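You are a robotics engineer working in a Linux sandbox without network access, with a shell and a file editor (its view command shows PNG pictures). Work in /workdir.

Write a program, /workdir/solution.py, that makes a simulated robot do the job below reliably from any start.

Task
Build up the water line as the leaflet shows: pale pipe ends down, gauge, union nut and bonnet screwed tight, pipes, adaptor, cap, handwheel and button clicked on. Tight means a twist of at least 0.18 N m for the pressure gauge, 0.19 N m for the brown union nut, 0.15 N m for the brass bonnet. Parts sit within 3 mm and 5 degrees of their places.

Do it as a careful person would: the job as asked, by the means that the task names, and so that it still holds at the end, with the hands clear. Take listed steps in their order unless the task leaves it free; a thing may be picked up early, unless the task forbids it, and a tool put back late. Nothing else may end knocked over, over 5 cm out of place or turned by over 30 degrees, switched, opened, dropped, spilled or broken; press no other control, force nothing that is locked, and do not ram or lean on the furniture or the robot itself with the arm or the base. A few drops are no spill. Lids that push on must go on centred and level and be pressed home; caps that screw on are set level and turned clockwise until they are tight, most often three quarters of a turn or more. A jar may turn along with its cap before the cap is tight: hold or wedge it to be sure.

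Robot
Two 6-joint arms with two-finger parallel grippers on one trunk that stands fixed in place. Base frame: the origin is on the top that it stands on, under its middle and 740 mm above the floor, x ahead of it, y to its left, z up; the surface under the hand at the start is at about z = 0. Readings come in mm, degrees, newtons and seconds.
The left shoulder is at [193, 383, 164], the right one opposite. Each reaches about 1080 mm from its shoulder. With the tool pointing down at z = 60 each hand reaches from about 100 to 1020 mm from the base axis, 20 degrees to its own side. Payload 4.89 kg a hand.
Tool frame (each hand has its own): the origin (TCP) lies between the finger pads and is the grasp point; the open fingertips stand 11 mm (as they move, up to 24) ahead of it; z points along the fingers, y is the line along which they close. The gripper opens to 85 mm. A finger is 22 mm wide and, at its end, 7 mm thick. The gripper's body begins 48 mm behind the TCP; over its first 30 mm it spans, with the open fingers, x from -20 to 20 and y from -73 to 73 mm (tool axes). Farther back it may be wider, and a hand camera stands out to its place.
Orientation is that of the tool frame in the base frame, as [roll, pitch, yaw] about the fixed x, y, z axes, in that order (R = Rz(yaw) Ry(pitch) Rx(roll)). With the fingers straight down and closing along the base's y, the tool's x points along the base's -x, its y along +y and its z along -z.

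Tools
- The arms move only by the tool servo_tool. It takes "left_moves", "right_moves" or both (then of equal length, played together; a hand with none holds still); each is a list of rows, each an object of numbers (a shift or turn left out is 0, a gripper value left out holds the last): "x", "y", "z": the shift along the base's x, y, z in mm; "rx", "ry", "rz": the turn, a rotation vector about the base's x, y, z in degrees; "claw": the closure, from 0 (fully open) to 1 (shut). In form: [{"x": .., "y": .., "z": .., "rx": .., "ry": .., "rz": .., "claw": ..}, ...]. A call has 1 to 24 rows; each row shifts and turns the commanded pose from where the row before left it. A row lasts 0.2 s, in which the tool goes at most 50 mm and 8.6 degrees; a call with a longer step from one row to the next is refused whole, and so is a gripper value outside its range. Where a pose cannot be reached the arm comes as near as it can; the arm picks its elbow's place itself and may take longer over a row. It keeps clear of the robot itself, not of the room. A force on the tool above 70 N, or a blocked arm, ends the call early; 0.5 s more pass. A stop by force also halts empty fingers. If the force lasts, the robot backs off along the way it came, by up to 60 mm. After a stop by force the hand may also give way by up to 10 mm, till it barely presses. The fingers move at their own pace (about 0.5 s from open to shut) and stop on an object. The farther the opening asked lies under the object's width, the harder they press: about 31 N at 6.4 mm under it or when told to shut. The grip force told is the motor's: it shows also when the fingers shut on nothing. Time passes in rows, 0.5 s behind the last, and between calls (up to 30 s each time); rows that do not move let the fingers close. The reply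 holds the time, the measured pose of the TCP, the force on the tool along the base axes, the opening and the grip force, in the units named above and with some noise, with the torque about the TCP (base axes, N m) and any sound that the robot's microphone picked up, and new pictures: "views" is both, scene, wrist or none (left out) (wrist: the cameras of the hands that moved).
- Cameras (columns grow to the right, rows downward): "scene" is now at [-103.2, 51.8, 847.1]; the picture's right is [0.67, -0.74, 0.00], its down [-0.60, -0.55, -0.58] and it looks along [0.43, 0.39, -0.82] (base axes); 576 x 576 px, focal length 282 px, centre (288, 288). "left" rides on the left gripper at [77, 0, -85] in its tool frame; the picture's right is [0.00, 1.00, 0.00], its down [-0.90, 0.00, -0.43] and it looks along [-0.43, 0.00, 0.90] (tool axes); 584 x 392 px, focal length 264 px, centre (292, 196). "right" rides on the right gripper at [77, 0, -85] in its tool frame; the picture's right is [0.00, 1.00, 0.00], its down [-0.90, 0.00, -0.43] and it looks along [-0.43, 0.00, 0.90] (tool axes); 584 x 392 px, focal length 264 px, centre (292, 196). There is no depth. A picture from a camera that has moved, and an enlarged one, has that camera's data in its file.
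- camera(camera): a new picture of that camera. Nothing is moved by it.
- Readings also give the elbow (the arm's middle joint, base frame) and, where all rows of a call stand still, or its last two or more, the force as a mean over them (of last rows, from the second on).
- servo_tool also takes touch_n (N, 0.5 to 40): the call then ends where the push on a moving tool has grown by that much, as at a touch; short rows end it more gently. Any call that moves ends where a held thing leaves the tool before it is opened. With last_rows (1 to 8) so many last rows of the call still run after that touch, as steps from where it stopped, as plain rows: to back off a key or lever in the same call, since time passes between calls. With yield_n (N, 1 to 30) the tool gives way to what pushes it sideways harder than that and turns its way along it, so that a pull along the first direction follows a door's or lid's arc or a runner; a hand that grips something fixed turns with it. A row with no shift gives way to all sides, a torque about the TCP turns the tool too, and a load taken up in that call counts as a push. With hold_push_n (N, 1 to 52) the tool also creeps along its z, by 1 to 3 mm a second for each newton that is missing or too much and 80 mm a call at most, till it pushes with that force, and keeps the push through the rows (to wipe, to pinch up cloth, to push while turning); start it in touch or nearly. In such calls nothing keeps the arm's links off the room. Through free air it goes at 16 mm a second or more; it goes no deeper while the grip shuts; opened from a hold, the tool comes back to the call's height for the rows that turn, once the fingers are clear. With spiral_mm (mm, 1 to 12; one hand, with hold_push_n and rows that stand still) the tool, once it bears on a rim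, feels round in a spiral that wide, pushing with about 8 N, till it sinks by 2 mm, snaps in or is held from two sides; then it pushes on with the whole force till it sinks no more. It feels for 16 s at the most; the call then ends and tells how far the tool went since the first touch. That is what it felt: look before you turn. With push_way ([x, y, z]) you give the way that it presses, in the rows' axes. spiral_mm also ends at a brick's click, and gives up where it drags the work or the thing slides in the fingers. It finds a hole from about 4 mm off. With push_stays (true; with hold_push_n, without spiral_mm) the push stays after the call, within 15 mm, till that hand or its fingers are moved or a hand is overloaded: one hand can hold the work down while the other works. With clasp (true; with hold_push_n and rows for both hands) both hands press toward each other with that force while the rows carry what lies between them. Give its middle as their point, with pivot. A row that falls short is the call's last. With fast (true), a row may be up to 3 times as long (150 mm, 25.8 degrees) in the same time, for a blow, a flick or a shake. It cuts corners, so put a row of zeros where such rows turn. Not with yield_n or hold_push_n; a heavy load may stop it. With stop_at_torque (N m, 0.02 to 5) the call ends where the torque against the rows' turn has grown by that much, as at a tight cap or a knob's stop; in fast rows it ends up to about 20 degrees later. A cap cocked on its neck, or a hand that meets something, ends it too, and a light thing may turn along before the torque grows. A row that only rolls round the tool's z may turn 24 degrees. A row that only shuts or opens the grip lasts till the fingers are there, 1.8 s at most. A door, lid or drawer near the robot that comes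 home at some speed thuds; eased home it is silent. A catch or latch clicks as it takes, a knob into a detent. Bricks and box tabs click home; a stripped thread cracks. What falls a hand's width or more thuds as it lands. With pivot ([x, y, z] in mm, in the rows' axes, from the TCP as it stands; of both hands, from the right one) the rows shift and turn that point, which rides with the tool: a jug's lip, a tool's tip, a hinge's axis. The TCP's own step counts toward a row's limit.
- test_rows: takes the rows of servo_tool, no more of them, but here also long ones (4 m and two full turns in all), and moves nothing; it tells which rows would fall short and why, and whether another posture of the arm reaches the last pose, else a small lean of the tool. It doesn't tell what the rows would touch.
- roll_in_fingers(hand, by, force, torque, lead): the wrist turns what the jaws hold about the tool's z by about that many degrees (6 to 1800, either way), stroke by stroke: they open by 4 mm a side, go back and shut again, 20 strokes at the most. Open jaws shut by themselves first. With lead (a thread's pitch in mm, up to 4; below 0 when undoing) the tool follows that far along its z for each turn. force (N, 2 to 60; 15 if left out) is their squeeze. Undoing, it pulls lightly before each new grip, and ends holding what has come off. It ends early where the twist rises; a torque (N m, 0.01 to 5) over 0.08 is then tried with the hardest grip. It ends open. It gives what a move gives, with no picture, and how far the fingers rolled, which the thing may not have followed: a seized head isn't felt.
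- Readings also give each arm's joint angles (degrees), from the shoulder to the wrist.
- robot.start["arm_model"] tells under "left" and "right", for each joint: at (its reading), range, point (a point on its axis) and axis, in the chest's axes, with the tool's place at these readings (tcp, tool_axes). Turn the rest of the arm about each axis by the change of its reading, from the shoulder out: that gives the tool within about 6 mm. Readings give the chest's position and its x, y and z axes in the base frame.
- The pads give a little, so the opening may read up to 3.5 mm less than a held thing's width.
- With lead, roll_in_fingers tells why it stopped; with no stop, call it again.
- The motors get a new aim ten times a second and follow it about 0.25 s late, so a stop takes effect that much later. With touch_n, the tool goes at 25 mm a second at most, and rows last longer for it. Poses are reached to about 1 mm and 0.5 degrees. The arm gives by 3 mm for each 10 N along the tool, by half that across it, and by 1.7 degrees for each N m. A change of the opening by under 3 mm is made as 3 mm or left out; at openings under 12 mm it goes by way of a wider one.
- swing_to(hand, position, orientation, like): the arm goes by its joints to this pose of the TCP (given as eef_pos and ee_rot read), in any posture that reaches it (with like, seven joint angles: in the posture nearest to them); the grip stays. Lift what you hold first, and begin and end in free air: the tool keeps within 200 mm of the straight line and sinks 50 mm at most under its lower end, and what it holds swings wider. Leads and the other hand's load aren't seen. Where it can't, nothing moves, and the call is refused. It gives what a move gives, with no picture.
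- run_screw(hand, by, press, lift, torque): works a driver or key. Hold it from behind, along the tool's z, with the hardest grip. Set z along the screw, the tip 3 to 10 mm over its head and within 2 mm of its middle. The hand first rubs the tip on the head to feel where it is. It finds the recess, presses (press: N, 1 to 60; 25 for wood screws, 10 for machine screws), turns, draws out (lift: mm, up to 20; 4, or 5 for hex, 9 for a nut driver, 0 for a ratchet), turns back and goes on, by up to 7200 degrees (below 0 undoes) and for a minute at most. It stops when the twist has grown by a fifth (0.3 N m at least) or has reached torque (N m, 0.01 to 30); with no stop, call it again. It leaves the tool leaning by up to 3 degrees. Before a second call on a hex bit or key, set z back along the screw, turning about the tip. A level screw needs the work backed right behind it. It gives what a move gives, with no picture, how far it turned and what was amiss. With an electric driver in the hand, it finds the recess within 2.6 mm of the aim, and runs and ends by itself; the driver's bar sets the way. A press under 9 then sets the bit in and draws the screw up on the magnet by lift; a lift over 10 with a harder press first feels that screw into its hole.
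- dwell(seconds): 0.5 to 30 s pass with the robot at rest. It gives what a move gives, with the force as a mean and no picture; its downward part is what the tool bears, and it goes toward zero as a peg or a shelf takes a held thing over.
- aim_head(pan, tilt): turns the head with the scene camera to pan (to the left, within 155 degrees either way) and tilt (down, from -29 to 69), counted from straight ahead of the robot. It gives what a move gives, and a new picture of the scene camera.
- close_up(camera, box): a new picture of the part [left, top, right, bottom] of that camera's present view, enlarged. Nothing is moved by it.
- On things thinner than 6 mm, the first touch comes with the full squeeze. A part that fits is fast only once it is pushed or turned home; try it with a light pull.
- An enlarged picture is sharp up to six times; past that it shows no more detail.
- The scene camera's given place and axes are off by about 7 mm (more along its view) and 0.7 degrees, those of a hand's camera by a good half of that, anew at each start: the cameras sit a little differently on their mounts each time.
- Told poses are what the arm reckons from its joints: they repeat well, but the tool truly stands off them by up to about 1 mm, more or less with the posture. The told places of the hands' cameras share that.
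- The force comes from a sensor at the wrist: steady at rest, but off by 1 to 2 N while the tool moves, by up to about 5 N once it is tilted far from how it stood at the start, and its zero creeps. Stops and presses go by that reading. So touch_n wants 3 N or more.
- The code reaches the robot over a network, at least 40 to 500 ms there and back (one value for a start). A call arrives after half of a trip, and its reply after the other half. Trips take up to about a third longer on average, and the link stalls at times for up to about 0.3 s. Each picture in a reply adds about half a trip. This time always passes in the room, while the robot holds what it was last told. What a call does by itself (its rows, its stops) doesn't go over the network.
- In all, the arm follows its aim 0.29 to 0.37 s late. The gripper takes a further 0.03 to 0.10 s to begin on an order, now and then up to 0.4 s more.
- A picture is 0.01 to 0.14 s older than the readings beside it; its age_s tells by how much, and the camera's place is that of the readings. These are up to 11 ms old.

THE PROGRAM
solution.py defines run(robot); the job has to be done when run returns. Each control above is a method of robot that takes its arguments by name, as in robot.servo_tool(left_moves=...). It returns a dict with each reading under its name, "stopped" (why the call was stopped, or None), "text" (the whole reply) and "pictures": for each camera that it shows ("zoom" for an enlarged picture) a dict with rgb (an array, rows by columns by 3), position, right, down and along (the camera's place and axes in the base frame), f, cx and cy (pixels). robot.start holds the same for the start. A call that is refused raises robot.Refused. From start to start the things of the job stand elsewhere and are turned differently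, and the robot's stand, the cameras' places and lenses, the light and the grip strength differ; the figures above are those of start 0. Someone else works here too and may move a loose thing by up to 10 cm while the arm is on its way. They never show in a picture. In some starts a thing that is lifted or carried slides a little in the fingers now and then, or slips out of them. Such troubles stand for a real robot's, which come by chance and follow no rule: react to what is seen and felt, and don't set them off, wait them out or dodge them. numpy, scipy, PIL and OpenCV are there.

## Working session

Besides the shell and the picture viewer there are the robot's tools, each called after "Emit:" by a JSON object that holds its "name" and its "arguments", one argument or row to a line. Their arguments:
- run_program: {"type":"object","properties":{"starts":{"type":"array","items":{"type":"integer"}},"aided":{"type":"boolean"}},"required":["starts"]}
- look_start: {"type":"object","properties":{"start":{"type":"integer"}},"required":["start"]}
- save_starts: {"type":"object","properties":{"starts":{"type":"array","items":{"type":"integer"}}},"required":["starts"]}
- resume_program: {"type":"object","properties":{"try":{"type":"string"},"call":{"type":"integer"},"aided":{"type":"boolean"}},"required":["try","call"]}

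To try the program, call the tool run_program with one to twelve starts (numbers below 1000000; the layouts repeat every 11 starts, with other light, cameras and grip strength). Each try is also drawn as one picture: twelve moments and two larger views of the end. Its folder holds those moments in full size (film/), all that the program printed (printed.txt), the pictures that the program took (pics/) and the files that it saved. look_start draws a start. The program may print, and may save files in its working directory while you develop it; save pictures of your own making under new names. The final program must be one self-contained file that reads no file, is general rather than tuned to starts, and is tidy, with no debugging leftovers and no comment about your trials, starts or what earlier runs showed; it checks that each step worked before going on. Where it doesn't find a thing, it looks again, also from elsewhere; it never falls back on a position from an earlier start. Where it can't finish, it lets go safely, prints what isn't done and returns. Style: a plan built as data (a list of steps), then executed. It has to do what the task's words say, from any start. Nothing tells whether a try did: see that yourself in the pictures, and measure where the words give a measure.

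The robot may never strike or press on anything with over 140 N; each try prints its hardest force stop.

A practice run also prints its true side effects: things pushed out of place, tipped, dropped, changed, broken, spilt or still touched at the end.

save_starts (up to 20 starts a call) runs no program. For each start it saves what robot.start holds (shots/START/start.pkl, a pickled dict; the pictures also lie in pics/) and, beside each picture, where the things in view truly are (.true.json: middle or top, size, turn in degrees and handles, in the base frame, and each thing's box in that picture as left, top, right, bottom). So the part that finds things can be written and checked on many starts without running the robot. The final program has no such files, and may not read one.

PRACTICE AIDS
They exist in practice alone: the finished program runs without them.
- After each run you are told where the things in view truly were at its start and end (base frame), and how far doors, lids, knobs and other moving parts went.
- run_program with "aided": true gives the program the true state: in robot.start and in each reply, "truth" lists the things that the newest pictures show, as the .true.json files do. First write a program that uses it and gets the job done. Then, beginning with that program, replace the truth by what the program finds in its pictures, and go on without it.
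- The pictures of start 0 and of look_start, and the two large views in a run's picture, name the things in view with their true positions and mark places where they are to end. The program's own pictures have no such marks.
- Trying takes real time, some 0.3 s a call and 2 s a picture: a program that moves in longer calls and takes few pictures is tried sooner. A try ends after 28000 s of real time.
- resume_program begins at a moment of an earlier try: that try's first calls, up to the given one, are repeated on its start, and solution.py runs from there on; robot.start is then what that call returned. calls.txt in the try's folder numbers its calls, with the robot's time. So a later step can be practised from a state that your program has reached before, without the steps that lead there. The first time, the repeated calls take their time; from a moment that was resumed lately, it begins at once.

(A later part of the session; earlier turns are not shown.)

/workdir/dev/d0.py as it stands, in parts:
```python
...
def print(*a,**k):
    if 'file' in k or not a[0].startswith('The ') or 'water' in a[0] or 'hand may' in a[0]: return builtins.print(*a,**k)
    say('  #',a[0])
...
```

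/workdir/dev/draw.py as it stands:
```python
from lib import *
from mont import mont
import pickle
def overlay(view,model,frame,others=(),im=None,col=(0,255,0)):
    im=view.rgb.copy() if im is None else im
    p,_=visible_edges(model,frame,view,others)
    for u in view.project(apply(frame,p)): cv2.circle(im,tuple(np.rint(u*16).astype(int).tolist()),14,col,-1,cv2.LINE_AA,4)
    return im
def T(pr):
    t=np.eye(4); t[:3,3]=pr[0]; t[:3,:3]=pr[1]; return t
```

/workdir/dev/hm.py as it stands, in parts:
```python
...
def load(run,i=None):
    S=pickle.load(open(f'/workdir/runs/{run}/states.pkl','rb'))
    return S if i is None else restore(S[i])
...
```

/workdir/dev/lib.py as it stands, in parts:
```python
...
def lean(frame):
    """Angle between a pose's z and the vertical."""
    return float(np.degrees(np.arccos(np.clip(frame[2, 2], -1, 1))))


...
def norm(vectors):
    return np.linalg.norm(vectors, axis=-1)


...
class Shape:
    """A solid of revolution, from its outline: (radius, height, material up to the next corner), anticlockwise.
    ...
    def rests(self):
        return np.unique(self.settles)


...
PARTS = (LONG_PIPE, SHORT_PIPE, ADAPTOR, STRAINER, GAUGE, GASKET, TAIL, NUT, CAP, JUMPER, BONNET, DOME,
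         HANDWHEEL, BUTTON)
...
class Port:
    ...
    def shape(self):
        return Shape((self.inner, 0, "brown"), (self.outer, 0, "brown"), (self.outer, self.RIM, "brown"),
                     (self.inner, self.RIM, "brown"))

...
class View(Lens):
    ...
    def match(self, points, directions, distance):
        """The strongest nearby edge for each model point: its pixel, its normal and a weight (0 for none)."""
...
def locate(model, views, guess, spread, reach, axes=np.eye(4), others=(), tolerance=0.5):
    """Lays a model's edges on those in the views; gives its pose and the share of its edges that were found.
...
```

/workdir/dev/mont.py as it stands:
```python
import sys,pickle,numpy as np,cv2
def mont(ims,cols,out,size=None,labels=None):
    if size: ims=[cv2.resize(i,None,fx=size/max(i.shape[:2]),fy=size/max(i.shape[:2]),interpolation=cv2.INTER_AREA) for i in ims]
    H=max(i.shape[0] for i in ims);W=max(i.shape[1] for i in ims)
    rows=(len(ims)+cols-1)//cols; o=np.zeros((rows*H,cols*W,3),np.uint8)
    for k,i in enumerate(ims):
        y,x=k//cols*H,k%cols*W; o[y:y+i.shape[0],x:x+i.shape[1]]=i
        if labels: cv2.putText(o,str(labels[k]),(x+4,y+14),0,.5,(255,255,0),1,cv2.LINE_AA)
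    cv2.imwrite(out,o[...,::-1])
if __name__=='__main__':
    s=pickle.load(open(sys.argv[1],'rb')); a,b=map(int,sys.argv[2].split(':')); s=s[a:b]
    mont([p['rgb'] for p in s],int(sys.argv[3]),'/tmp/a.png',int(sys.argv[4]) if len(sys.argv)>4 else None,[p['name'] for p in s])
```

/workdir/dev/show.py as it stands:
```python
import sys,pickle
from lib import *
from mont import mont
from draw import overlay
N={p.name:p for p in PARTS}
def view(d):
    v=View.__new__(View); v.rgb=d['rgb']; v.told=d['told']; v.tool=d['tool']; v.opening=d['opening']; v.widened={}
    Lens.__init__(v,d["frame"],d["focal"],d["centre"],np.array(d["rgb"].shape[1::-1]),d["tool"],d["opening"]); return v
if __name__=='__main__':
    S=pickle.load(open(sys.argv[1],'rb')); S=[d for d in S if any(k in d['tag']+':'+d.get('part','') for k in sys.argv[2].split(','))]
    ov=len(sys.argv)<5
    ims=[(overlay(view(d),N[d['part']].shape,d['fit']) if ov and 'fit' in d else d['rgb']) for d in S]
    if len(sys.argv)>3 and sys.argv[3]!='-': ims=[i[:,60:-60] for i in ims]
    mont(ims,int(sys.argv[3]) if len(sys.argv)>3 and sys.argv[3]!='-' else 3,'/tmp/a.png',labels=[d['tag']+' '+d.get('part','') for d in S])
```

```bash
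cd /workdir/runs && awk '$1>=2760 && $1<=3440' 037_start34/log.txt | grep -v -E "^ +missing|chart" | sed -e "s/array//g; s/  */ /g" | cut -c1-150 | head -50; echo; awk '$1>=1345 && $1<=2150' 037_start41/log.txt | grep -v -E "^ +missing|chart" | sed -e "s/array//g; s/  */ /g" | cut -c1-150 | head -60
```

```text
2761 take True slant 0 w 46.8 37.3
2768 !! 1463 ['heard: thud']
2768 SLIP red handwheel travel tcp [ 349. -413. 182.]
2768 TROUBLE Trouble('the move the held thing left the tool') call 1463 ['logged', 'fit', 'bring', 'carry', 'go', 'travel', 'follow', 'servo']
2858 SEEK red handwheel [(([ 372., -608., 11.]), 180, 0.67)] TRUE ([373.0, -607.0, 11.0], 180, [0.0, 22.0])
2858 STEP red handwheel call 1526
2858 stand red handwheel
2858 righting lean 180 -> 89 drop 0 rest 89 w 46
2882 make_out red handwheel sup 0.44 d [-3.1 -0.2 0. ] lean 180.0 | err [-0. -0.] foot 0.0 tilt 180
2882 make_out red handwheel sup 0.46 d [2.4 1.8 0. ] lean 0.0 | err [17. 5.] foot 0.0 tilt 180
2882 make_out red handwheel sup 0.39 d [-3. -3.4 0. ] lean 34.0 | err [ 6. -5.] foot 0.0 tilt 180
2882 make_out red handwheel sup 0.39 d [-3. -0.1 0. ] lean 89.0 | err [12. 0.] foot 0.0 tilt 180
2882 make_out red handwheel sup 0.43 d [0.6 0.5 0. ] lean 180.0 | err [-0. -0.] foot 0.0 tilt 180
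2889 make_out red handwheel sup 0.35 d [ 0.5 -0. 0. ] lean 180.0 | err [-0. -0.] foot 0.0 tilt 180
2889 make_out red handwheel sup 0.41 d [ 0.7 -0.5 0. ] lean 0.0 | err [-5. -1.] foot 0.0 tilt 180
2889 make_out red handwheel sup 0.39 d [ 1.2 -0.9 0. ] lean 34.0 | err [-0. 1.] foot 0.0 tilt 180
2889 make_out red handwheel sup 0.46 d [-1.2 -4. 0. ] lean 89.0 | err [-17. -3.] foot 0.0 tilt 180
2889 make_out red handwheel sup 0.36 d [0.5 0.7 0. ] lean 180.0 | err [-0. -0.] foot 0.0 tilt 180
2900 make_out red handwheel sup 0.37 d [-0.2 -0.1 0. ] lean 180.0 | err [-0. -0.] foot 0.0 tilt 180
2900 make_out red handwheel sup 0.38 d [2.4 0.2 0. ] lean 0.0 | err [-1. -0.] foot 0.0 tilt 180
2900 make_out red handwheel sup 0.32 d [0.6 1.6 0. ] lean 34.0 | err [-0. 1.] foot 0.0 tilt 180
2900 make_out red handwheel sup 0.36 d [0.6 0.6 0. ] lean 180.0 | err [-0. -0.] foot 0.0 tilt 180
2906 make_out red handwheel sup 0.37 d [-0.3 -0. 0. ] lean 180.0 | err [-0. -0.] foot 0.0 tilt 180
2906 make_out red handwheel sup 0.36 d [-0. 0. 0.] lean 0.0 | err [-1. 0.] foot 0.0 tilt 180
2906 make_out red handwheel sup 0.34 d [ 0.3 -0.3 0. ] lean 34.0 | err [ 0. -1.] foot 0.0 tilt 180
2906 make_out red handwheel sup 0.37 d [0.7 0.7 0. ] lean 180.0 | err [-0. -0.] foot 0.0 tilt 180
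2906 TROUBLE Trouble('the red handwheel is not where it was') call 1536 ['logged', 'fit', 'bring', 'fetch', 'stand', 'take', 'measure']
3001 SEEK red handwheel [(([ 373., -608., 11.]), 180, np.float64(0.44))] TRUE ([373.0, -607.0, 11.0], 180, [0.0, 22.0])
3001 STEP red handwheel call 1599
3001 stand red handwheel
3001 righting lean 180 -> 89 drop 0 rest 89 w 46
3023 make_out red handwheel sup 0.43 d [-0.8 -0. 0. ] lean 180.0 | err [-0. -0.] foot 0.0 tilt 180
3023 make_out red handwheel sup 0.32 d [0.1 0.3 0. ] lean 0.0 | err [2. 3.] foot 0.0 tilt 180
3023 make_out red handwheel sup 0.39 d [-0.8 0. 0. ] lean 34.0 | err [-2. 2.] foot 0.0 tilt 180
3023 make_out red handwheel sup 0.36 d [1.2 1.5 0. ] lean 180.0 | err [1. 1.] foot 0.0 tilt 180
3028 make_out red handwheel sup 0.37 d [ 0.5 -0.1 0. ] lean 180.0 | err [-0. -0.] foot 0.0 tilt 180
3028 make_out red handwheel sup 0.37 d [ 1.5 -1.1 0. ] lean 0.0 | err [-5. -1.] foot 0.0 tilt 180
3028 make_out red handwheel sup 0.42 d [ 1.9 -0. 0. ] lean 34.0 | err [-0. -3.] foot 0.0 tilt 180
3028 make_out red handwheel sup 0.47 d [-1.4 0.1 0. ] lean 89.0 | err [-17. 1.] foot 0.0 tilt 180
3028 make_out red handwheel sup 0.37 d [-0.3 0.7 0. ] lean 180.0 | err [-0. -0.] foot 0.0 tilt 180
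3039 make_out red handwheel sup 0.37 d [-0.2 -0.2 0. ] lean 180.0 | err [-0. -0.] foot 0.0 tilt 180
3039 make_out red handwheel sup 0.33 d [2.3 0.3 0. ] lean 0.0 | err [-1. 0.] foot 0.0 tilt 180
3039 make_out red handwheel sup 0.37 d [ 0.5 -1.9 0. ] lean 34.0 | err [-0. -4.] foot 0.0 tilt 180
3039 make_out red handwheel sup 0.36 d [-0.2 0.5 0. ] lean 180.0 | err [-0. -0.] foot 0.0 tilt 180
3045 make_out red handwheel sup 0.39 d [-0.2 -0. 0. ] lean 180.0 | err [-0. -0.] foot 0.0 tilt 180
3045 make_out red handwheel sup 0.35 d [0.4 0.5 0. ] lean 0.0 | err [-0. 0.] foot 0.0 tilt 180
3045 make_out red handwheel sup 0.38 d [-0.2 0.7 0. ] lean 180.0 | err [-0. -0.] foot 0.0 tilt 180
3045 TROUBLE Trouble('the red handwheel is not where it was') call 1609 ['logged', 'fit', 'bring', 'fetch', 'stand', 'take', 'measure']
3199 !! 1708 ['right hand out of reach, approached as far as the arm can: row 8 (row 8: the arm would meet the other arm; short by 11.0 mm and 6.0 deg
3199 TROUBLE Shortfall('the arm fell short of its way') call 1708 ['logged', 'recover', 'seek', 'seek', 'survey', 'go', 'travel', 'follow', 'servo']

1350 !! 687 ['heard: thud']
1350 SLIP brown union nut travel tcp [ 374. -299. 169.]
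1350 TROUBLE Trouble('the move the held thing left the tool') call 687 ['logged', 'fit', 'bring', 'carry', 'go', 'travel', 'follow', 'servo']
1418 SEEK brown union nut [(([ 397., -320., 11.]), 0, 0.33)] TRUE ([400.0, -320.0, 21.0], 23, [-3.0, 45.0])
1418 STEP brown union nut call 746
1450 make_out brown union nut sup 0.29 d [-0.9 1.2 0. ] lean 0.0 | err [5. 3.] foot -3.0 tilt 23
1450 make_out brown union nut sup 0.40 d [-1.3 0.9 0. ] lean 90.0 | err [-2. 1.] foot -3.0 tilt 23
1450 make_out brown union nut sup 0.28 d [ 4.3 -0.8 0. ] lean 180.0 | err [10. 1.] foot -3.0 tilt 23
1450 make_out brown union nut sup 0.35 d [0.1 0.1 0. ] lean 0.0 | err [-3. -0.] foot -3.0 tilt 23
1452 make_out brown union nut sup 0.32 d [-0.6 -2.9 0. ] lean 0.0 | err [ 4. -2.] foot -3.0 tilt 23
1452 make_out brown union nut sup 0.45 d [-2.3 -0.1 0. ] lean 90.0 | err [-4. 0.] foot -3.0 tilt 23
1452 make_out brown union nut sup 0.32 d [ 2.7 -3.2 0. ] lean 180.0 | err [ 8. -3.] foot -3.0 tilt 23
1452 make_out brown union nut sup 0.36 d [ 4.4 -3.9 0. ] lean 0.0 | err [ 1. -4.] foot -3.0 tilt 23
1458 make_out brown union nut sup 0.33 d [-0.1 1.8 0. ] lean 0.0 | err [4. 3.] foot -3.0 tilt 23
1458 make_out brown union nut sup 0.27 d [-0.7 -1.9 0. ] lean 180.0 | err [-2. 2.] foot -3.0 tilt 23
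1458 make_out brown union nut sup 0.39 d [ 3.2 -0.8 0. ] lean 90.0 | err [-2. -1.] foot -3.0 tilt 23
1458 make_out brown union nut sup 0.36 d [-0.3 -1.2 0. ] lean 0.0 | err [-4. -2.] foot -3.0 tilt 23
1470 make_out brown union nut sup 0.33 d [0.6 1.8 0. ] lean 0.0 | err [4. 3.] foot -3.0 tilt 23
1470 make_out brown union nut sup 0.31 d [-2.4 0.5 0. ] lean 180.0 | err [-2. -1.] foot -3.0 tilt 23
1470 make_out brown union nut sup 0.36 d [-2.4 -0.8 0. ] lean 90.0 | err [1. 5.] foot -3.0 tilt 23
1470 make_out brown union nut sup 0.33 d [ 4.1 -4.3 0. ] lean 0.0 | err [ 1. -5.] foot -3.0 tilt 23
1470 TROUBLE Trouble('the brown union nut is not where it was') call 757 ['logged', 'fit', 'bring', 'fetch', 'take', 'measure']
1580 !! 826 ['right hand out of reach, approached as far as the arm can: row 6 (row 6: the arm would meet the other arm; short by 6.0 mm and 0.0 degre
1580 TROUBLE Shortfall('the arm fell short of its way') call 826 ['logged', 'recover', 'seek', 'seek', 'survey', 'go', 'travel', 'follow', 'servo']
1795 SEEK brown union nut [(([ 339., -414., 27.]), 90, np.float64(0.3))] TRUE ([400.0, -320.0, 21.0], 23, [-3.0, 45.0])
1818 on_line brown union nut sup 0.50 d [-0.4 -0.2 -6.4] lean 4.3 | err [-60. 45.] foot -3.0 tilt 23
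1818 on_line brown union nut sup 0.49 d [-0.1 1. -7.4] lean 35.4 | err [-60. 46.] foot -3.0 tilt 23
1818 STEP brown union nut call 982
1818 stand brown union nut
1830 make_out brown union nut sup 0.72 d [0.5 1.5 0. ] lean 90.0 | err [-59. -91.] foot -3.0 tilt 23
1830 make_out brown union nut sup 0.35 d [ 3.3 -0.8 0. ] lean 90.0 | err [-58. -95.] foot -3.0 tilt 23
1830 drag [ -0. -26. 0.] slant 0
1849 stand brown union nut
1849 righting lean 90 -> 0 drop 0 rest 0 w 53
1856 make_out brown union nut sup 0.39 d [-1.6 4.6 0. ] lean 90.0 | err [-61. -86.] foot -3.0 tilt 23
1856 make_out brown union nut sup 0.33 d [0.7 1.4 0. ] lean 180.0 | err [-56. -89.] foot -3.0 tilt 23
1856 make_out brown union nut sup 0.38 d [-4.1 4.5 0. ] lean 90.0 | err [ -63. -107.] foot -3.0 tilt 23
1862 make_out brown union nut sup 0.53 d [ 2.4 -0.6 0. ] lean 90.0 | err [-58. -94.] foot -3.0 tilt 23
1862 make_out brown union nut sup 0.45 d [-4.3 -3.3 0. ] lean 90.0 | err [ -64. -115.] foot -3.0 tilt 23
1868 make_out brown union nut sup 0.36 d [-2.4 -1.5 0. ] lean 90.0 | err [-64. -92.] foot -3.0 tilt 23
1868 make_out brown union nut sup 0.42 d [-2.3 -3.2 0. ] lean 90.0 | err [ -62. -115.] foot -3.0 tilt 23
1880 make_out brown union nut sup 0.39 d [-1.8 -2.5 0. ] lean 90.0 | err [-62. -93.] foot -3.0 tilt 23
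1880 make_out brown union nut sup 0.33 d [-2.3 -3.2 0. ] lean 90.0 | err [ -62. -115.] foot -3.0 tilt 23
1880 TROUBLE Trouble('the brown union nut is not where it was') call 1001 ['logged', 'fit', 'bring', 'fetch', 'stand', 'take', 'measure']
2090 SEEK brown union nut [(([288., 126., 27.]), 90, np.float64(0.25))] TRUE ([400.0, -320.0, 21.0], 23, [-3.0, 45.0])
2112 on_line brown union nut sup 0.53 d [-0.5 -0.8 -5.7] lean 6.1 | err [-60. 44.] foot -3.0 tilt 23
2112 on_line brown union nut sup 0.50 d [-0.8 0.9 -5.3] lean 28.8 | err [-61. 46.] foot -3.0 tilt 23
2112 STEP brown union nut call 1152
2112 stand brown union nut
2112 righting lean 90 -> 0 drop 0 rest 0 w 53
2125 make_out brown union nut sup 0.38 d [ 3.6 -3.6 0. ] lean 180.0 | err [-93. 445.] foot -3.0 tilt 23
2125 make_out brown union nut sup 0.38 d [ 1.7 -0.1 0. ] lean 90.0 | err [-93. 444.] foot -3.0 tilt 23
2125 make_out brown union nut sup 0.31 d [4.4 0.4 0. ] lean 0.0 | err [-92. 449.] foot -3.0 tilt 23
2125 make_out brown union nut sup 0.43 d [-2.8 -1.2 0. ] lean 90.0 | err [-115. 445.] foot -3.0 tilt 23
2128 make_out brown union nut sup 0.42 d [-0.8 0.6 0. ] lean 90.0 | err [-108. 444.] foot -3.0 tilt 23
2128 make_out brown union nut sup 0.34 d [-1.6 0.4 0. ] lean 0.0 | err [-96. 440.] foot -3.0 tilt 23
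2128 make_out brown union nut sup 0.29 d [5.1 0.6 0. ] lean 180.0 | err [-86. 441.] foot -3.0 tilt 23
2128 make_out brown union nut sup 0.46 d [-0.5 -0.5 0. ] lean 90.0 | err [-113. 445.] foot -3.0 tilt 23
2134 make_out brown union nut sup 0.51 d [ 0.7 -0.2 0. ] lean 90.0 | err [-91. 445.] foot -3.0 tilt 23
2134 make_out brown union nut sup 0.37 d [-1.9 -1.2 0. ] lean 0.0 | err [-107. 442.] foot -3.0 tilt 23
```

```bash
cd /workdir/dev && cat > m4.py <<'E'
from show import *
C=[('037_start34',2882),('037_start34',2889),('037_start34',2906),('037_start41',1450),('037_start41',1458),('037_start41',1830)]
ims=[];L=[]
for r,c in C:
    S=[d for d in pickle.load(open(f'/workdir/runs/{r}/shots.pkl','rb')) if d['tag']=='make_out' and abs(d['clock']-c)<1]
    d=S[-1] if c!=1830 else S[0]; d=dict(d,rgb=cv2.imdecode(d['rgb'],1)); v=view(d)
    im=overlay(v,N[d['part']].shape,d['fit']) if c in(2889,1830) else d['rgb']
    ims.append(cv2.resize(np.ascontiguousarray(im[:,70:-70]),None,fx=.9,fy=.9,interpolation=cv2.INTER_AREA)); L.append('%s %d'%(r[2:],c))
mont(ims,3,'/tmp/a.png',labels=L)
E
python3 m4.py
```

```text
(no output)
```

View /tmp/a.png

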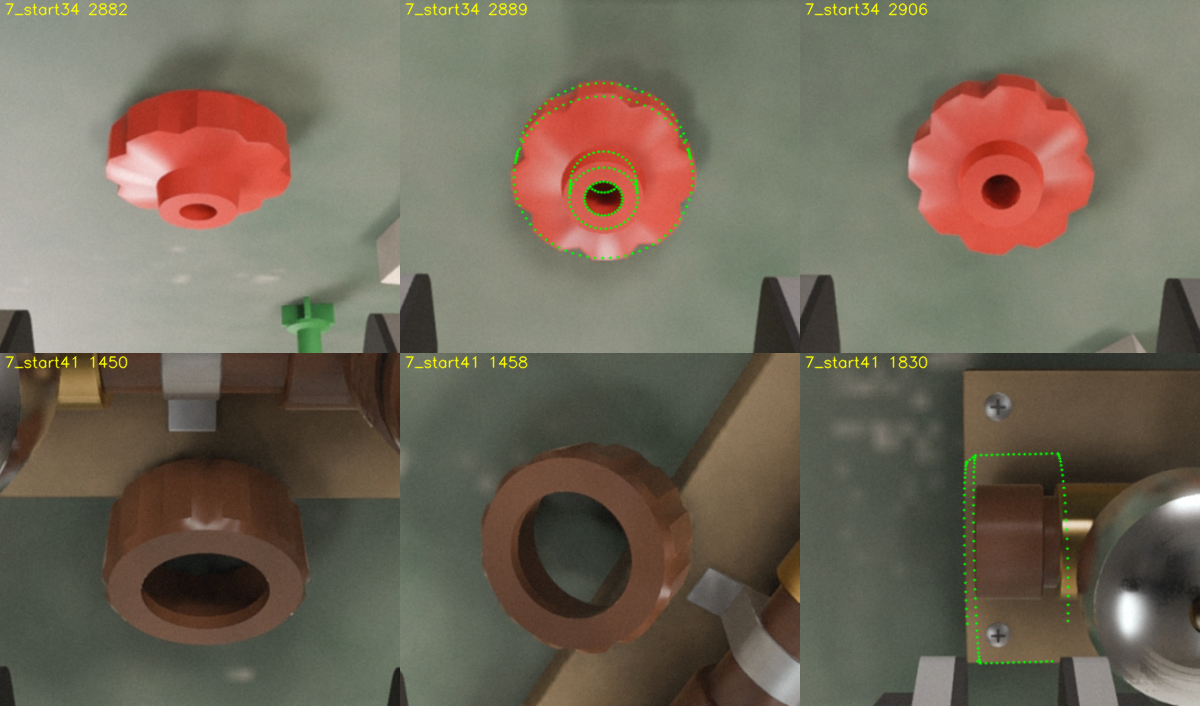

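```bash
cd /workdir/dev && cat > m5.py <<'E'
import re,glob,collections,numpy as np
R=collections.defaultdict(list)
for f in sorted(glob.glob('/workdir/runs/03[2-9]*/log.txt')):
    G=collections.OrderedDict()
    for l in open(f):
        m=re.match(r'(\d+) +(?:measure|make_out) (.*) sup ([\d.]+) d .* lean ([\d.]+) \| err \[(.*)\] foot (.*) tilt (.*)',l)
        if m and np.linalg.norm(np.array(m[5].split(),float))<5 and float(m[6])<40 and abs(float(m[4])-float(m[7]))<15: G.setdefault((int(m[1]),m[2],int(m[7])),[]).append(float(m[3]))
    for k,v in G.items(): R[k[1],int(round(k[2]/15)*15)].append(max(v))
from lib import *
for p in PARTS: print(p.name,p.shape.rests.tolist(),{k[1]:(len(v),min(v),max(v)) for k,v in sorted(R.items()) if k[0]==p.name})
E
python3 m5.py; cat refine.py | head -30
```

```text
long brown pipe [0, 90, 180] {0: (23, 0.66, 0.81), 90: (36, 0.7, 0.96)}
short brown pipe [0, 90, 180] {0: (19, 0.67, 0.79), 90: (37, 0.68, 0.91)}
blue adaptor [0, 90, 180] {0: (25, 0.9, 0.97), 90: (35, 0.83, 1.0)}
orange strainer washer [0, 71, 180] {0: (32, 0.84, 1.0), 75: (7, 0.84, 0.97), 180: (5, 0.92, 0.98)}
pressure gauge [0, 68, 88, 180] {0: (26, 0.82, 0.97), 75: (2, 0.73, 0.81)}
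black union gasket [0, 180] {0: (37, 0.66, 0.99)}
brown union tail [0, 95, 180] {0: (42, 0.76, 0.96), 90: (9, 0.56, 0.92), 180: (1, 0.89, 0.89)}
brown union nut [0, 90, 180] {0: (41, 0.73, 0.93)}
white test cap [0, 90, 121, 180] {0: (29, 0.9, 0.99), 90: (4, 0.97, 0.98), 180: (3, 0.77, 0.9)}
brass jumper [0, 104, 176] {0: (36, 0.71, 0.96)}
brass bonnet [0, 90, 180] {0: (26, 0.61, 0.84), 75: (1, 0.7, 0.7), 90: (37, 0.56, 0.87)}
chrome cover dome [0, 180] {0: (31, 0.79, 0.9)}
red handwheel [0, 34, 89, 180] {0: (26, 0.67, 0.85), 15: (8, 0.49, 0.6), 90: (2, 0.68, 0.82), 180: (8, 0.36, 0.44)}
blue index button [0, 52, 89, 180] {0: (29, 0.91, 1.0), 45: (3, 0.88, 0.97), 90: (3, 0.58, 0.96), 180: (4, 0.94, 1.0)}
from show import *
import glob
np.set_printoptions(suppress=True,linewidth=200)
A=pickle.load(open('../runs/005_start5/parts.pkl','rb')); B=pickle.load(open('../runs/006_start5/parts.pkl','rb'))
m5=np.load('mount5.npy'); M5=pose(m5[:3],m5[3:6]); LEVEL=float(m5[8]) if len(m5)>8 else 0
from draw import T as TT
K=dict(strainer=STRAINER,gasket=GASKET,tail=TAIL,jumper=JUMPER,dome=DOME,long=LONG_PIPE,adaptor=ADAPTOR,bonnet=BONNET,nut=NUT,gauge=GAUGE,short=SHORT_PIPE,wheel=HANDWHEEL,cap=CAP,button=BUTTON)
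D={STRAINER:(475,490),GASKET:(403,503),TAIL:(344,634),JUMPER:(407,274),DOME:(219,141),LONG_PIPE:(298,744,-101),ADAPTOR:(465,640,-95),BONNET:(518,125,-43),NUT:(263,529),GAUGE:(152,650),SHORT_PIPE:(467,354,27),HANDWHEEL:(271,381),CAP:(232,636),BUTTON:(293,160)}
TIP={'strainer':11,'gasket':6,'tail':25,'jumper':18,'dome':8,'nut':12,'gauge':36,'cap':14}
def remake(sh,c): return Shape(*[(r,z,MATERIALS[m]) for (r,z),m in zip(c,sh.materials)])
def tag(sh,p):
    q=np.c_[np.hypot(p[:,0],p[:,1]),p[:,2]]; a=sh.corners; w=np.roll(a,-1,0)-a
    s=np.clip(dot(q[:,None]-a,w)/np.maximum(dot(w,w),1e-9),0,1); d=norm(q[:,None]-a-s[...,None]*w); i=d.argmin(1); s=s[np.arange(len(q)),i]
    j=s>.9999; i=np.where(j,(i+1)%len(a),i); s=np.where(j,0,s); return i,s,np.arctan2(p[:,1],p[:,0])
def free(F,sh): return lambda x:pose(x[:3])@F@pose(sh.middle)@pose(turn=(x[3],x[4],0))@pose(-sh.middle)
def groups(n):
    part=K[n]; sh=part.shape; G=[]; x,y,*a=D[part]
    vs=[View(p,M5,TT(p['tool']),85) for p in A if p['name']==n]
    F=sh.resting((x,y-1),a[0] if a else 0,90 if a else 0)
    F=search(sh,vs,[F],lattice(*[np.arange(-5,5,.5)]*2,[0]),.5)[0][1]; G.append([vs,F,[3,3,.15,3 if a else .02,.5 if a else .02]])
    if n in TIP:
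      for p in B:
        if p['name'] in (n+' own',n+' side',n+' under'):
            own='own' in p['name']; T=TT(p['tool'] if own else p['left']); w=part.bands[0][2]
            v=View(p,M5 if own else np.eye(4),T,w); F=T@invert(along(TIP[n]+fingertips(w))@FINGERS_DOWN)
            g=np.arange(-8,8.1,.8); m,F=search(sh,[v],[F],lattice(g,g,[0])@v.frame[:3,:3].T,.4)[0]
            if m>.55 and part is not GASKET: G.append([[v],F,[2,2,2,1,1]])
    for f in sorted(glob.glob('../runs/*/shots.pkl'))[-8:]:
        for d in pickle.load(open(f,'rb')):
            if d.get('part')==part.name and d['tag'] in('pre',) and len(G)<8: G.append([[view(d)],d['fit'],[3,3,.15,.02,.02] if lean(d['fit'])<1 else [3,3,.2,2,2]])
```

```bash
cd /workdir/runs && awk '$1>=180 && $1<=400' 037_start34/log.txt | grep -v -E "^ +missing|chart" | sed -e "s/array//g; s/  */ /g" | cut -c1-130 | head -24; awk '$1>=172 && $1<=175' 037_start34/moves.txt | cut -c1-170; echo; awk '$1>=1770 && $1<=1900' 037_start39/log.txt | grep -v -E "^ +missing|chart" | sed -e "s/array//g; s/  */ /g" | cut -c1-130 | head -20;  awk '$1>=980 && $1<=982' 037_start39/moves.txt | cut -c1-170; grep -h -E "handwheel sup.*tilt (1[0-9]|2[0-9])$" 037*/log.txt | sort -k6 -r | head -5 | cut -c1-130
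```

```text
182 SLIP brass jumper travel tcp [ 475. -489. 139.]
182 TROUBLE Trouble('the move the held thing left the tool') call 107 ['logged', 'fit', 'bring', 'carry', 'go', 'travel', 'follow'
262 SEEK brass jumper [(([ 485., -503., 15.]), 0, 0.75)] TRUE ([485.0, -502.0, 15.0], 0, [0.0, 29.0])
262 STEP brass jumper call 169
290 make_out brass jumper sup 0.71 d [-0.1 0.9 0. ] lean 0.0 | err [-0. -0.] foot 0.0 tilt 0
290 make_out brass jumper sup 0.71 d [-0.1 0.9 0. ] lean 0.0 | err [-0. -0.] foot 0.0 tilt 0
297 TROUBLE Trouble('the fingers missed the brass jumper') call 175 ['logged', 'fit', 'bring', 'fetch', 'take']
388 SEEK brass jumper [(([ 428., -564., 15.]), 0, np.float64(0.8))] TRUE ([428.0, -564.0, 15.0], 0, [0.0, 29.0])
388 STEP brass jumper call 240
173 292.3 r 3 [-0.3, 1.3, -11.0, 0.3, -0.3, 0.0]   -> [484.7, -501.7, 110.4] P  F [0.5, 0.0, -0.1] M 0.01 w 18.0 0.1  
174 295.9 r 14 [-0.0, -0.4, -64.7, -0.1, -0.0, -0.0]  {'touch_n': 7} -> [485.2, -501.9, 45.7] P  F [0.2, 0.1, 0.1] M 0.01 w 18.0 0.0  
175 297.1 r 1 [0, 0, 0, 0, 0, 0] 0.0  -> [485.1, -501.9, 45.8] P  F [0.2, 0.0, 0.4] M 0.03 w 0.0 30.8  

1772 make_out orange strainer washer sup 0.91 d [ 0.1 -0. 0. ] lean 71.0 | err [ 1. -2.] foot -8.0 tilt 70
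1772 make_out orange strainer washer sup 0.56 d [-2.2 0.6 0. ] lean 0.0 | err [-8. 2.] foot -8.0 tilt 70
1772 make_out orange strainer washer sup 0.91 d [ 0.9 -1. 0. ] lean 71.0 | err [ 1. -2.] foot -8.0 tilt 70
1778 take True slant 14 w 18.2 18.4
1786 in_hand orange strainer washer sup 0.94 d [ 1. -0.4 0.2] lean 4.1 | err [ 1. -1.] foot 41.0 tilt 5
1800 make_out orange strainer washer sup 1.00 d [0.2 0.2 0. ] lean 0.0 | err [ 1. -1.] foot 0.0 tilt 0
1800 make_out orange strainer washer sup 0.50 d [-0.9 2.5 0. ] lean 71.0 | err [6. 7.] foot 0.0 tilt 0
1800 make_out orange strainer washer sup 1.00 d [0.2 0.2 0. ] lean 0.0 | err [ 1. -1.] foot 0.0 tilt 0
1807 TROUBLE Trouble('the fingers missed the orange strainer washer') call 982 ['logged', 'fit', 'bring', 'fetch', 'take']
980 1802.0 l 3 [-0.2, -0.1, -9.5, -0.1, 0.3, -0.2]   -> [251.4, 601.2, 102.0] P  F [-0.4, -0.3, 0.6] M 0.0 w 30.4 0.1  
981 1805.6 l 14 [-0.2, -0.0, -64.8, 0.0, 0.2, 0.4]  {'touch_n': 7} -> [251.4, 601.2, 37.2] P  F [0.2, 0.1, 0.1] M 0.0 w 30.4 0.0  
982 1807.1 l 1 [0, 0, 0, 0, 0, 0] 15.5  -> [250.8, 601.8, 39.1] P  F [-1.4, 1.3, 4.7] M -0.02 w 16.0 1.4  
2745   make_out red handwheel sup 0.60 d [0.1 1.  0. ] lean 0.0 | err [3. 0.] foot -5.0 tilt 14
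2880   make_out red handwheel sup 0.59 d [2.5 1.2 0. ] lean 0.0 | err [ 2. -0.] foot -5.0 tilt 14
2745   make_out red handwheel sup 0.59 d [1.6 1.5 0. ] lean 0.0 | err [3. 0.] foot -5.0 tilt 14
2742   make_out red handwheel sup 0.57 d [1. 0. 0.] lean 0.0 | err [3. 0.] foot -5.0 tilt 14
2883   make_out red handwheel sup 0.57 d [0.2 0.3 0. ] lean 0.0 | err [ 3. -0.] foot -5.0 tilt 14
```

```bash
cd /workdir/dev && cat > m6.py <<'E'
from show import *
np.set_printoptions(suppress=True,precision=2)
S=[d for d in pickle.load(open('/workdir/runs/037_start34/shots.pkl','rb')) if d['tag']=='make_out' and d['part']=='red handwheel' and 2880<d['clock']<3046]
V={}
for d in S: V[d['told'].tobytes()]=d
vs=[view(dict(d,rgb=cv2.imdecode(d['rgb'],1))) for d in V.values()]; G=S[-1]['fit']; print(len(vs),lean(G))
def mk(x): return Shape((x[0],0,'red'),(x[1],0,'red'),(x[1],x[2],'red'),(x[3],x[4],'red'),(23.5,20,'red'),(22,22.2,'red'),(5.4,21.6,'red'),(5.4,16,'red'),(0,16,'red'),(0,13,'red'),(x[0],13,'red'),rough=[3,4])
def f(x): return locate(mk(x),vs,G,[2,2,.5,0,0,0],[1,1,0,0,0,0])
x=np.array([4.7,8.5,10,23.3,10]); best=f(x)[1]; print(best)
for it in range(2):
    for i,ds in enumerate([(-.6,-.3,.3),(.3,.6,.9,1.2,-.3),(-1,-2,-3,-4,1),(-.5,-1,.4),(-1,1,2)]):
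        x0=x.copy()
        for dl in ds:
            y=x0.copy(); y[i]+=dl/(1+it); s=f(y)[1]
            if s>best: best,x=s,y
    print(x,best,f(x)[0][:3,3])
F=f(x)[0]; ims=[overlay(v,mk(x),F)[60:-60,150:-150] for v in vs[:4]]; mont(ims,4,'/tmp/a.png',labels=['']*4)
E
python3 m6.py
```

```text
8 180.0
0.3963115084158815
[ 4.7  9.7 11.  23.7 10. ] 0.7198275862068966 [ 372.87 -607.33   22.34]
[ 4.7   9.85 10.5  23.9  10.  ] 0.7602486426941537 [ 372.86 -607.33   22.3 ]
```

View /tmp/a.png

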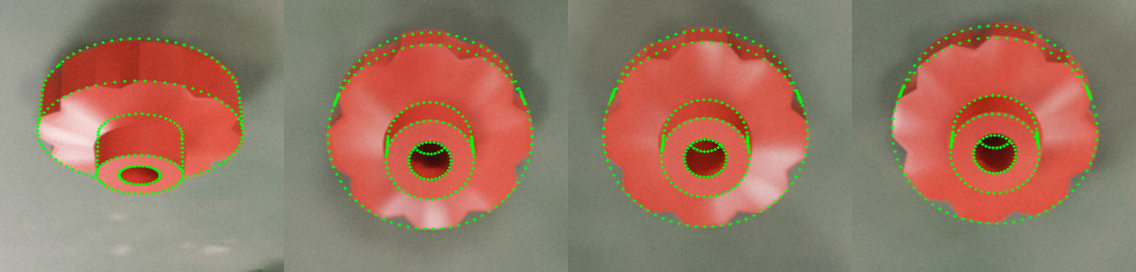

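```bash
cd /workdir; wc -l src/*.py; ls dev
```

```text
   140 src/10_head.py
   184 src/20_shape.py
   113 src/30_data.py
   153 src/40_arm.py
   228 src/50_view.py
   206 src/60_plan.py
   131 src/62_chart.py
    86 src/65_grip.py
   148 src/70_hand.py
   298 src/75_scout.py
   236 src/80_carry.py
   295 src/85_fit.py
    47 src/90_plan.py
  2265 total
build.sh
cal0.py
col.npy
d0.py
d1.py
draw.py
drop.py
dry.py
e1.py
e2.py
e3.py
e4.py
ed.py
f1.py
f2.py
f3.py
f4.py
f5.py
fake.py
fitself.py
fitself2.py
g1.py
g10.py
g2.py
g3.py
g4.py
g5.py
g6.py
g7.py
g8.py
g9.py
grid.py
gt.pkl
hm.py
kin0.py
lay.pkl
lay.py
lf.py
lib.py
m0.py
m1.py
m2.py
m3.py
m4.py
m5.py
m6.py
mont.py
mount5.npy
q.py
refine.py
s1.py
s2.py
s3.py
sh.py
shapes.py
show.py
st.py
sum.sh
sup.py
t1.py
t2.py
t3.py
t4.py
t5.py
v0.py
v1.py
v10.py
v11.py
v2.py
v3.py
v4.py
v5.py
v6.py
v7.py
v8.py
v9.py
x0.py
x1.py
```

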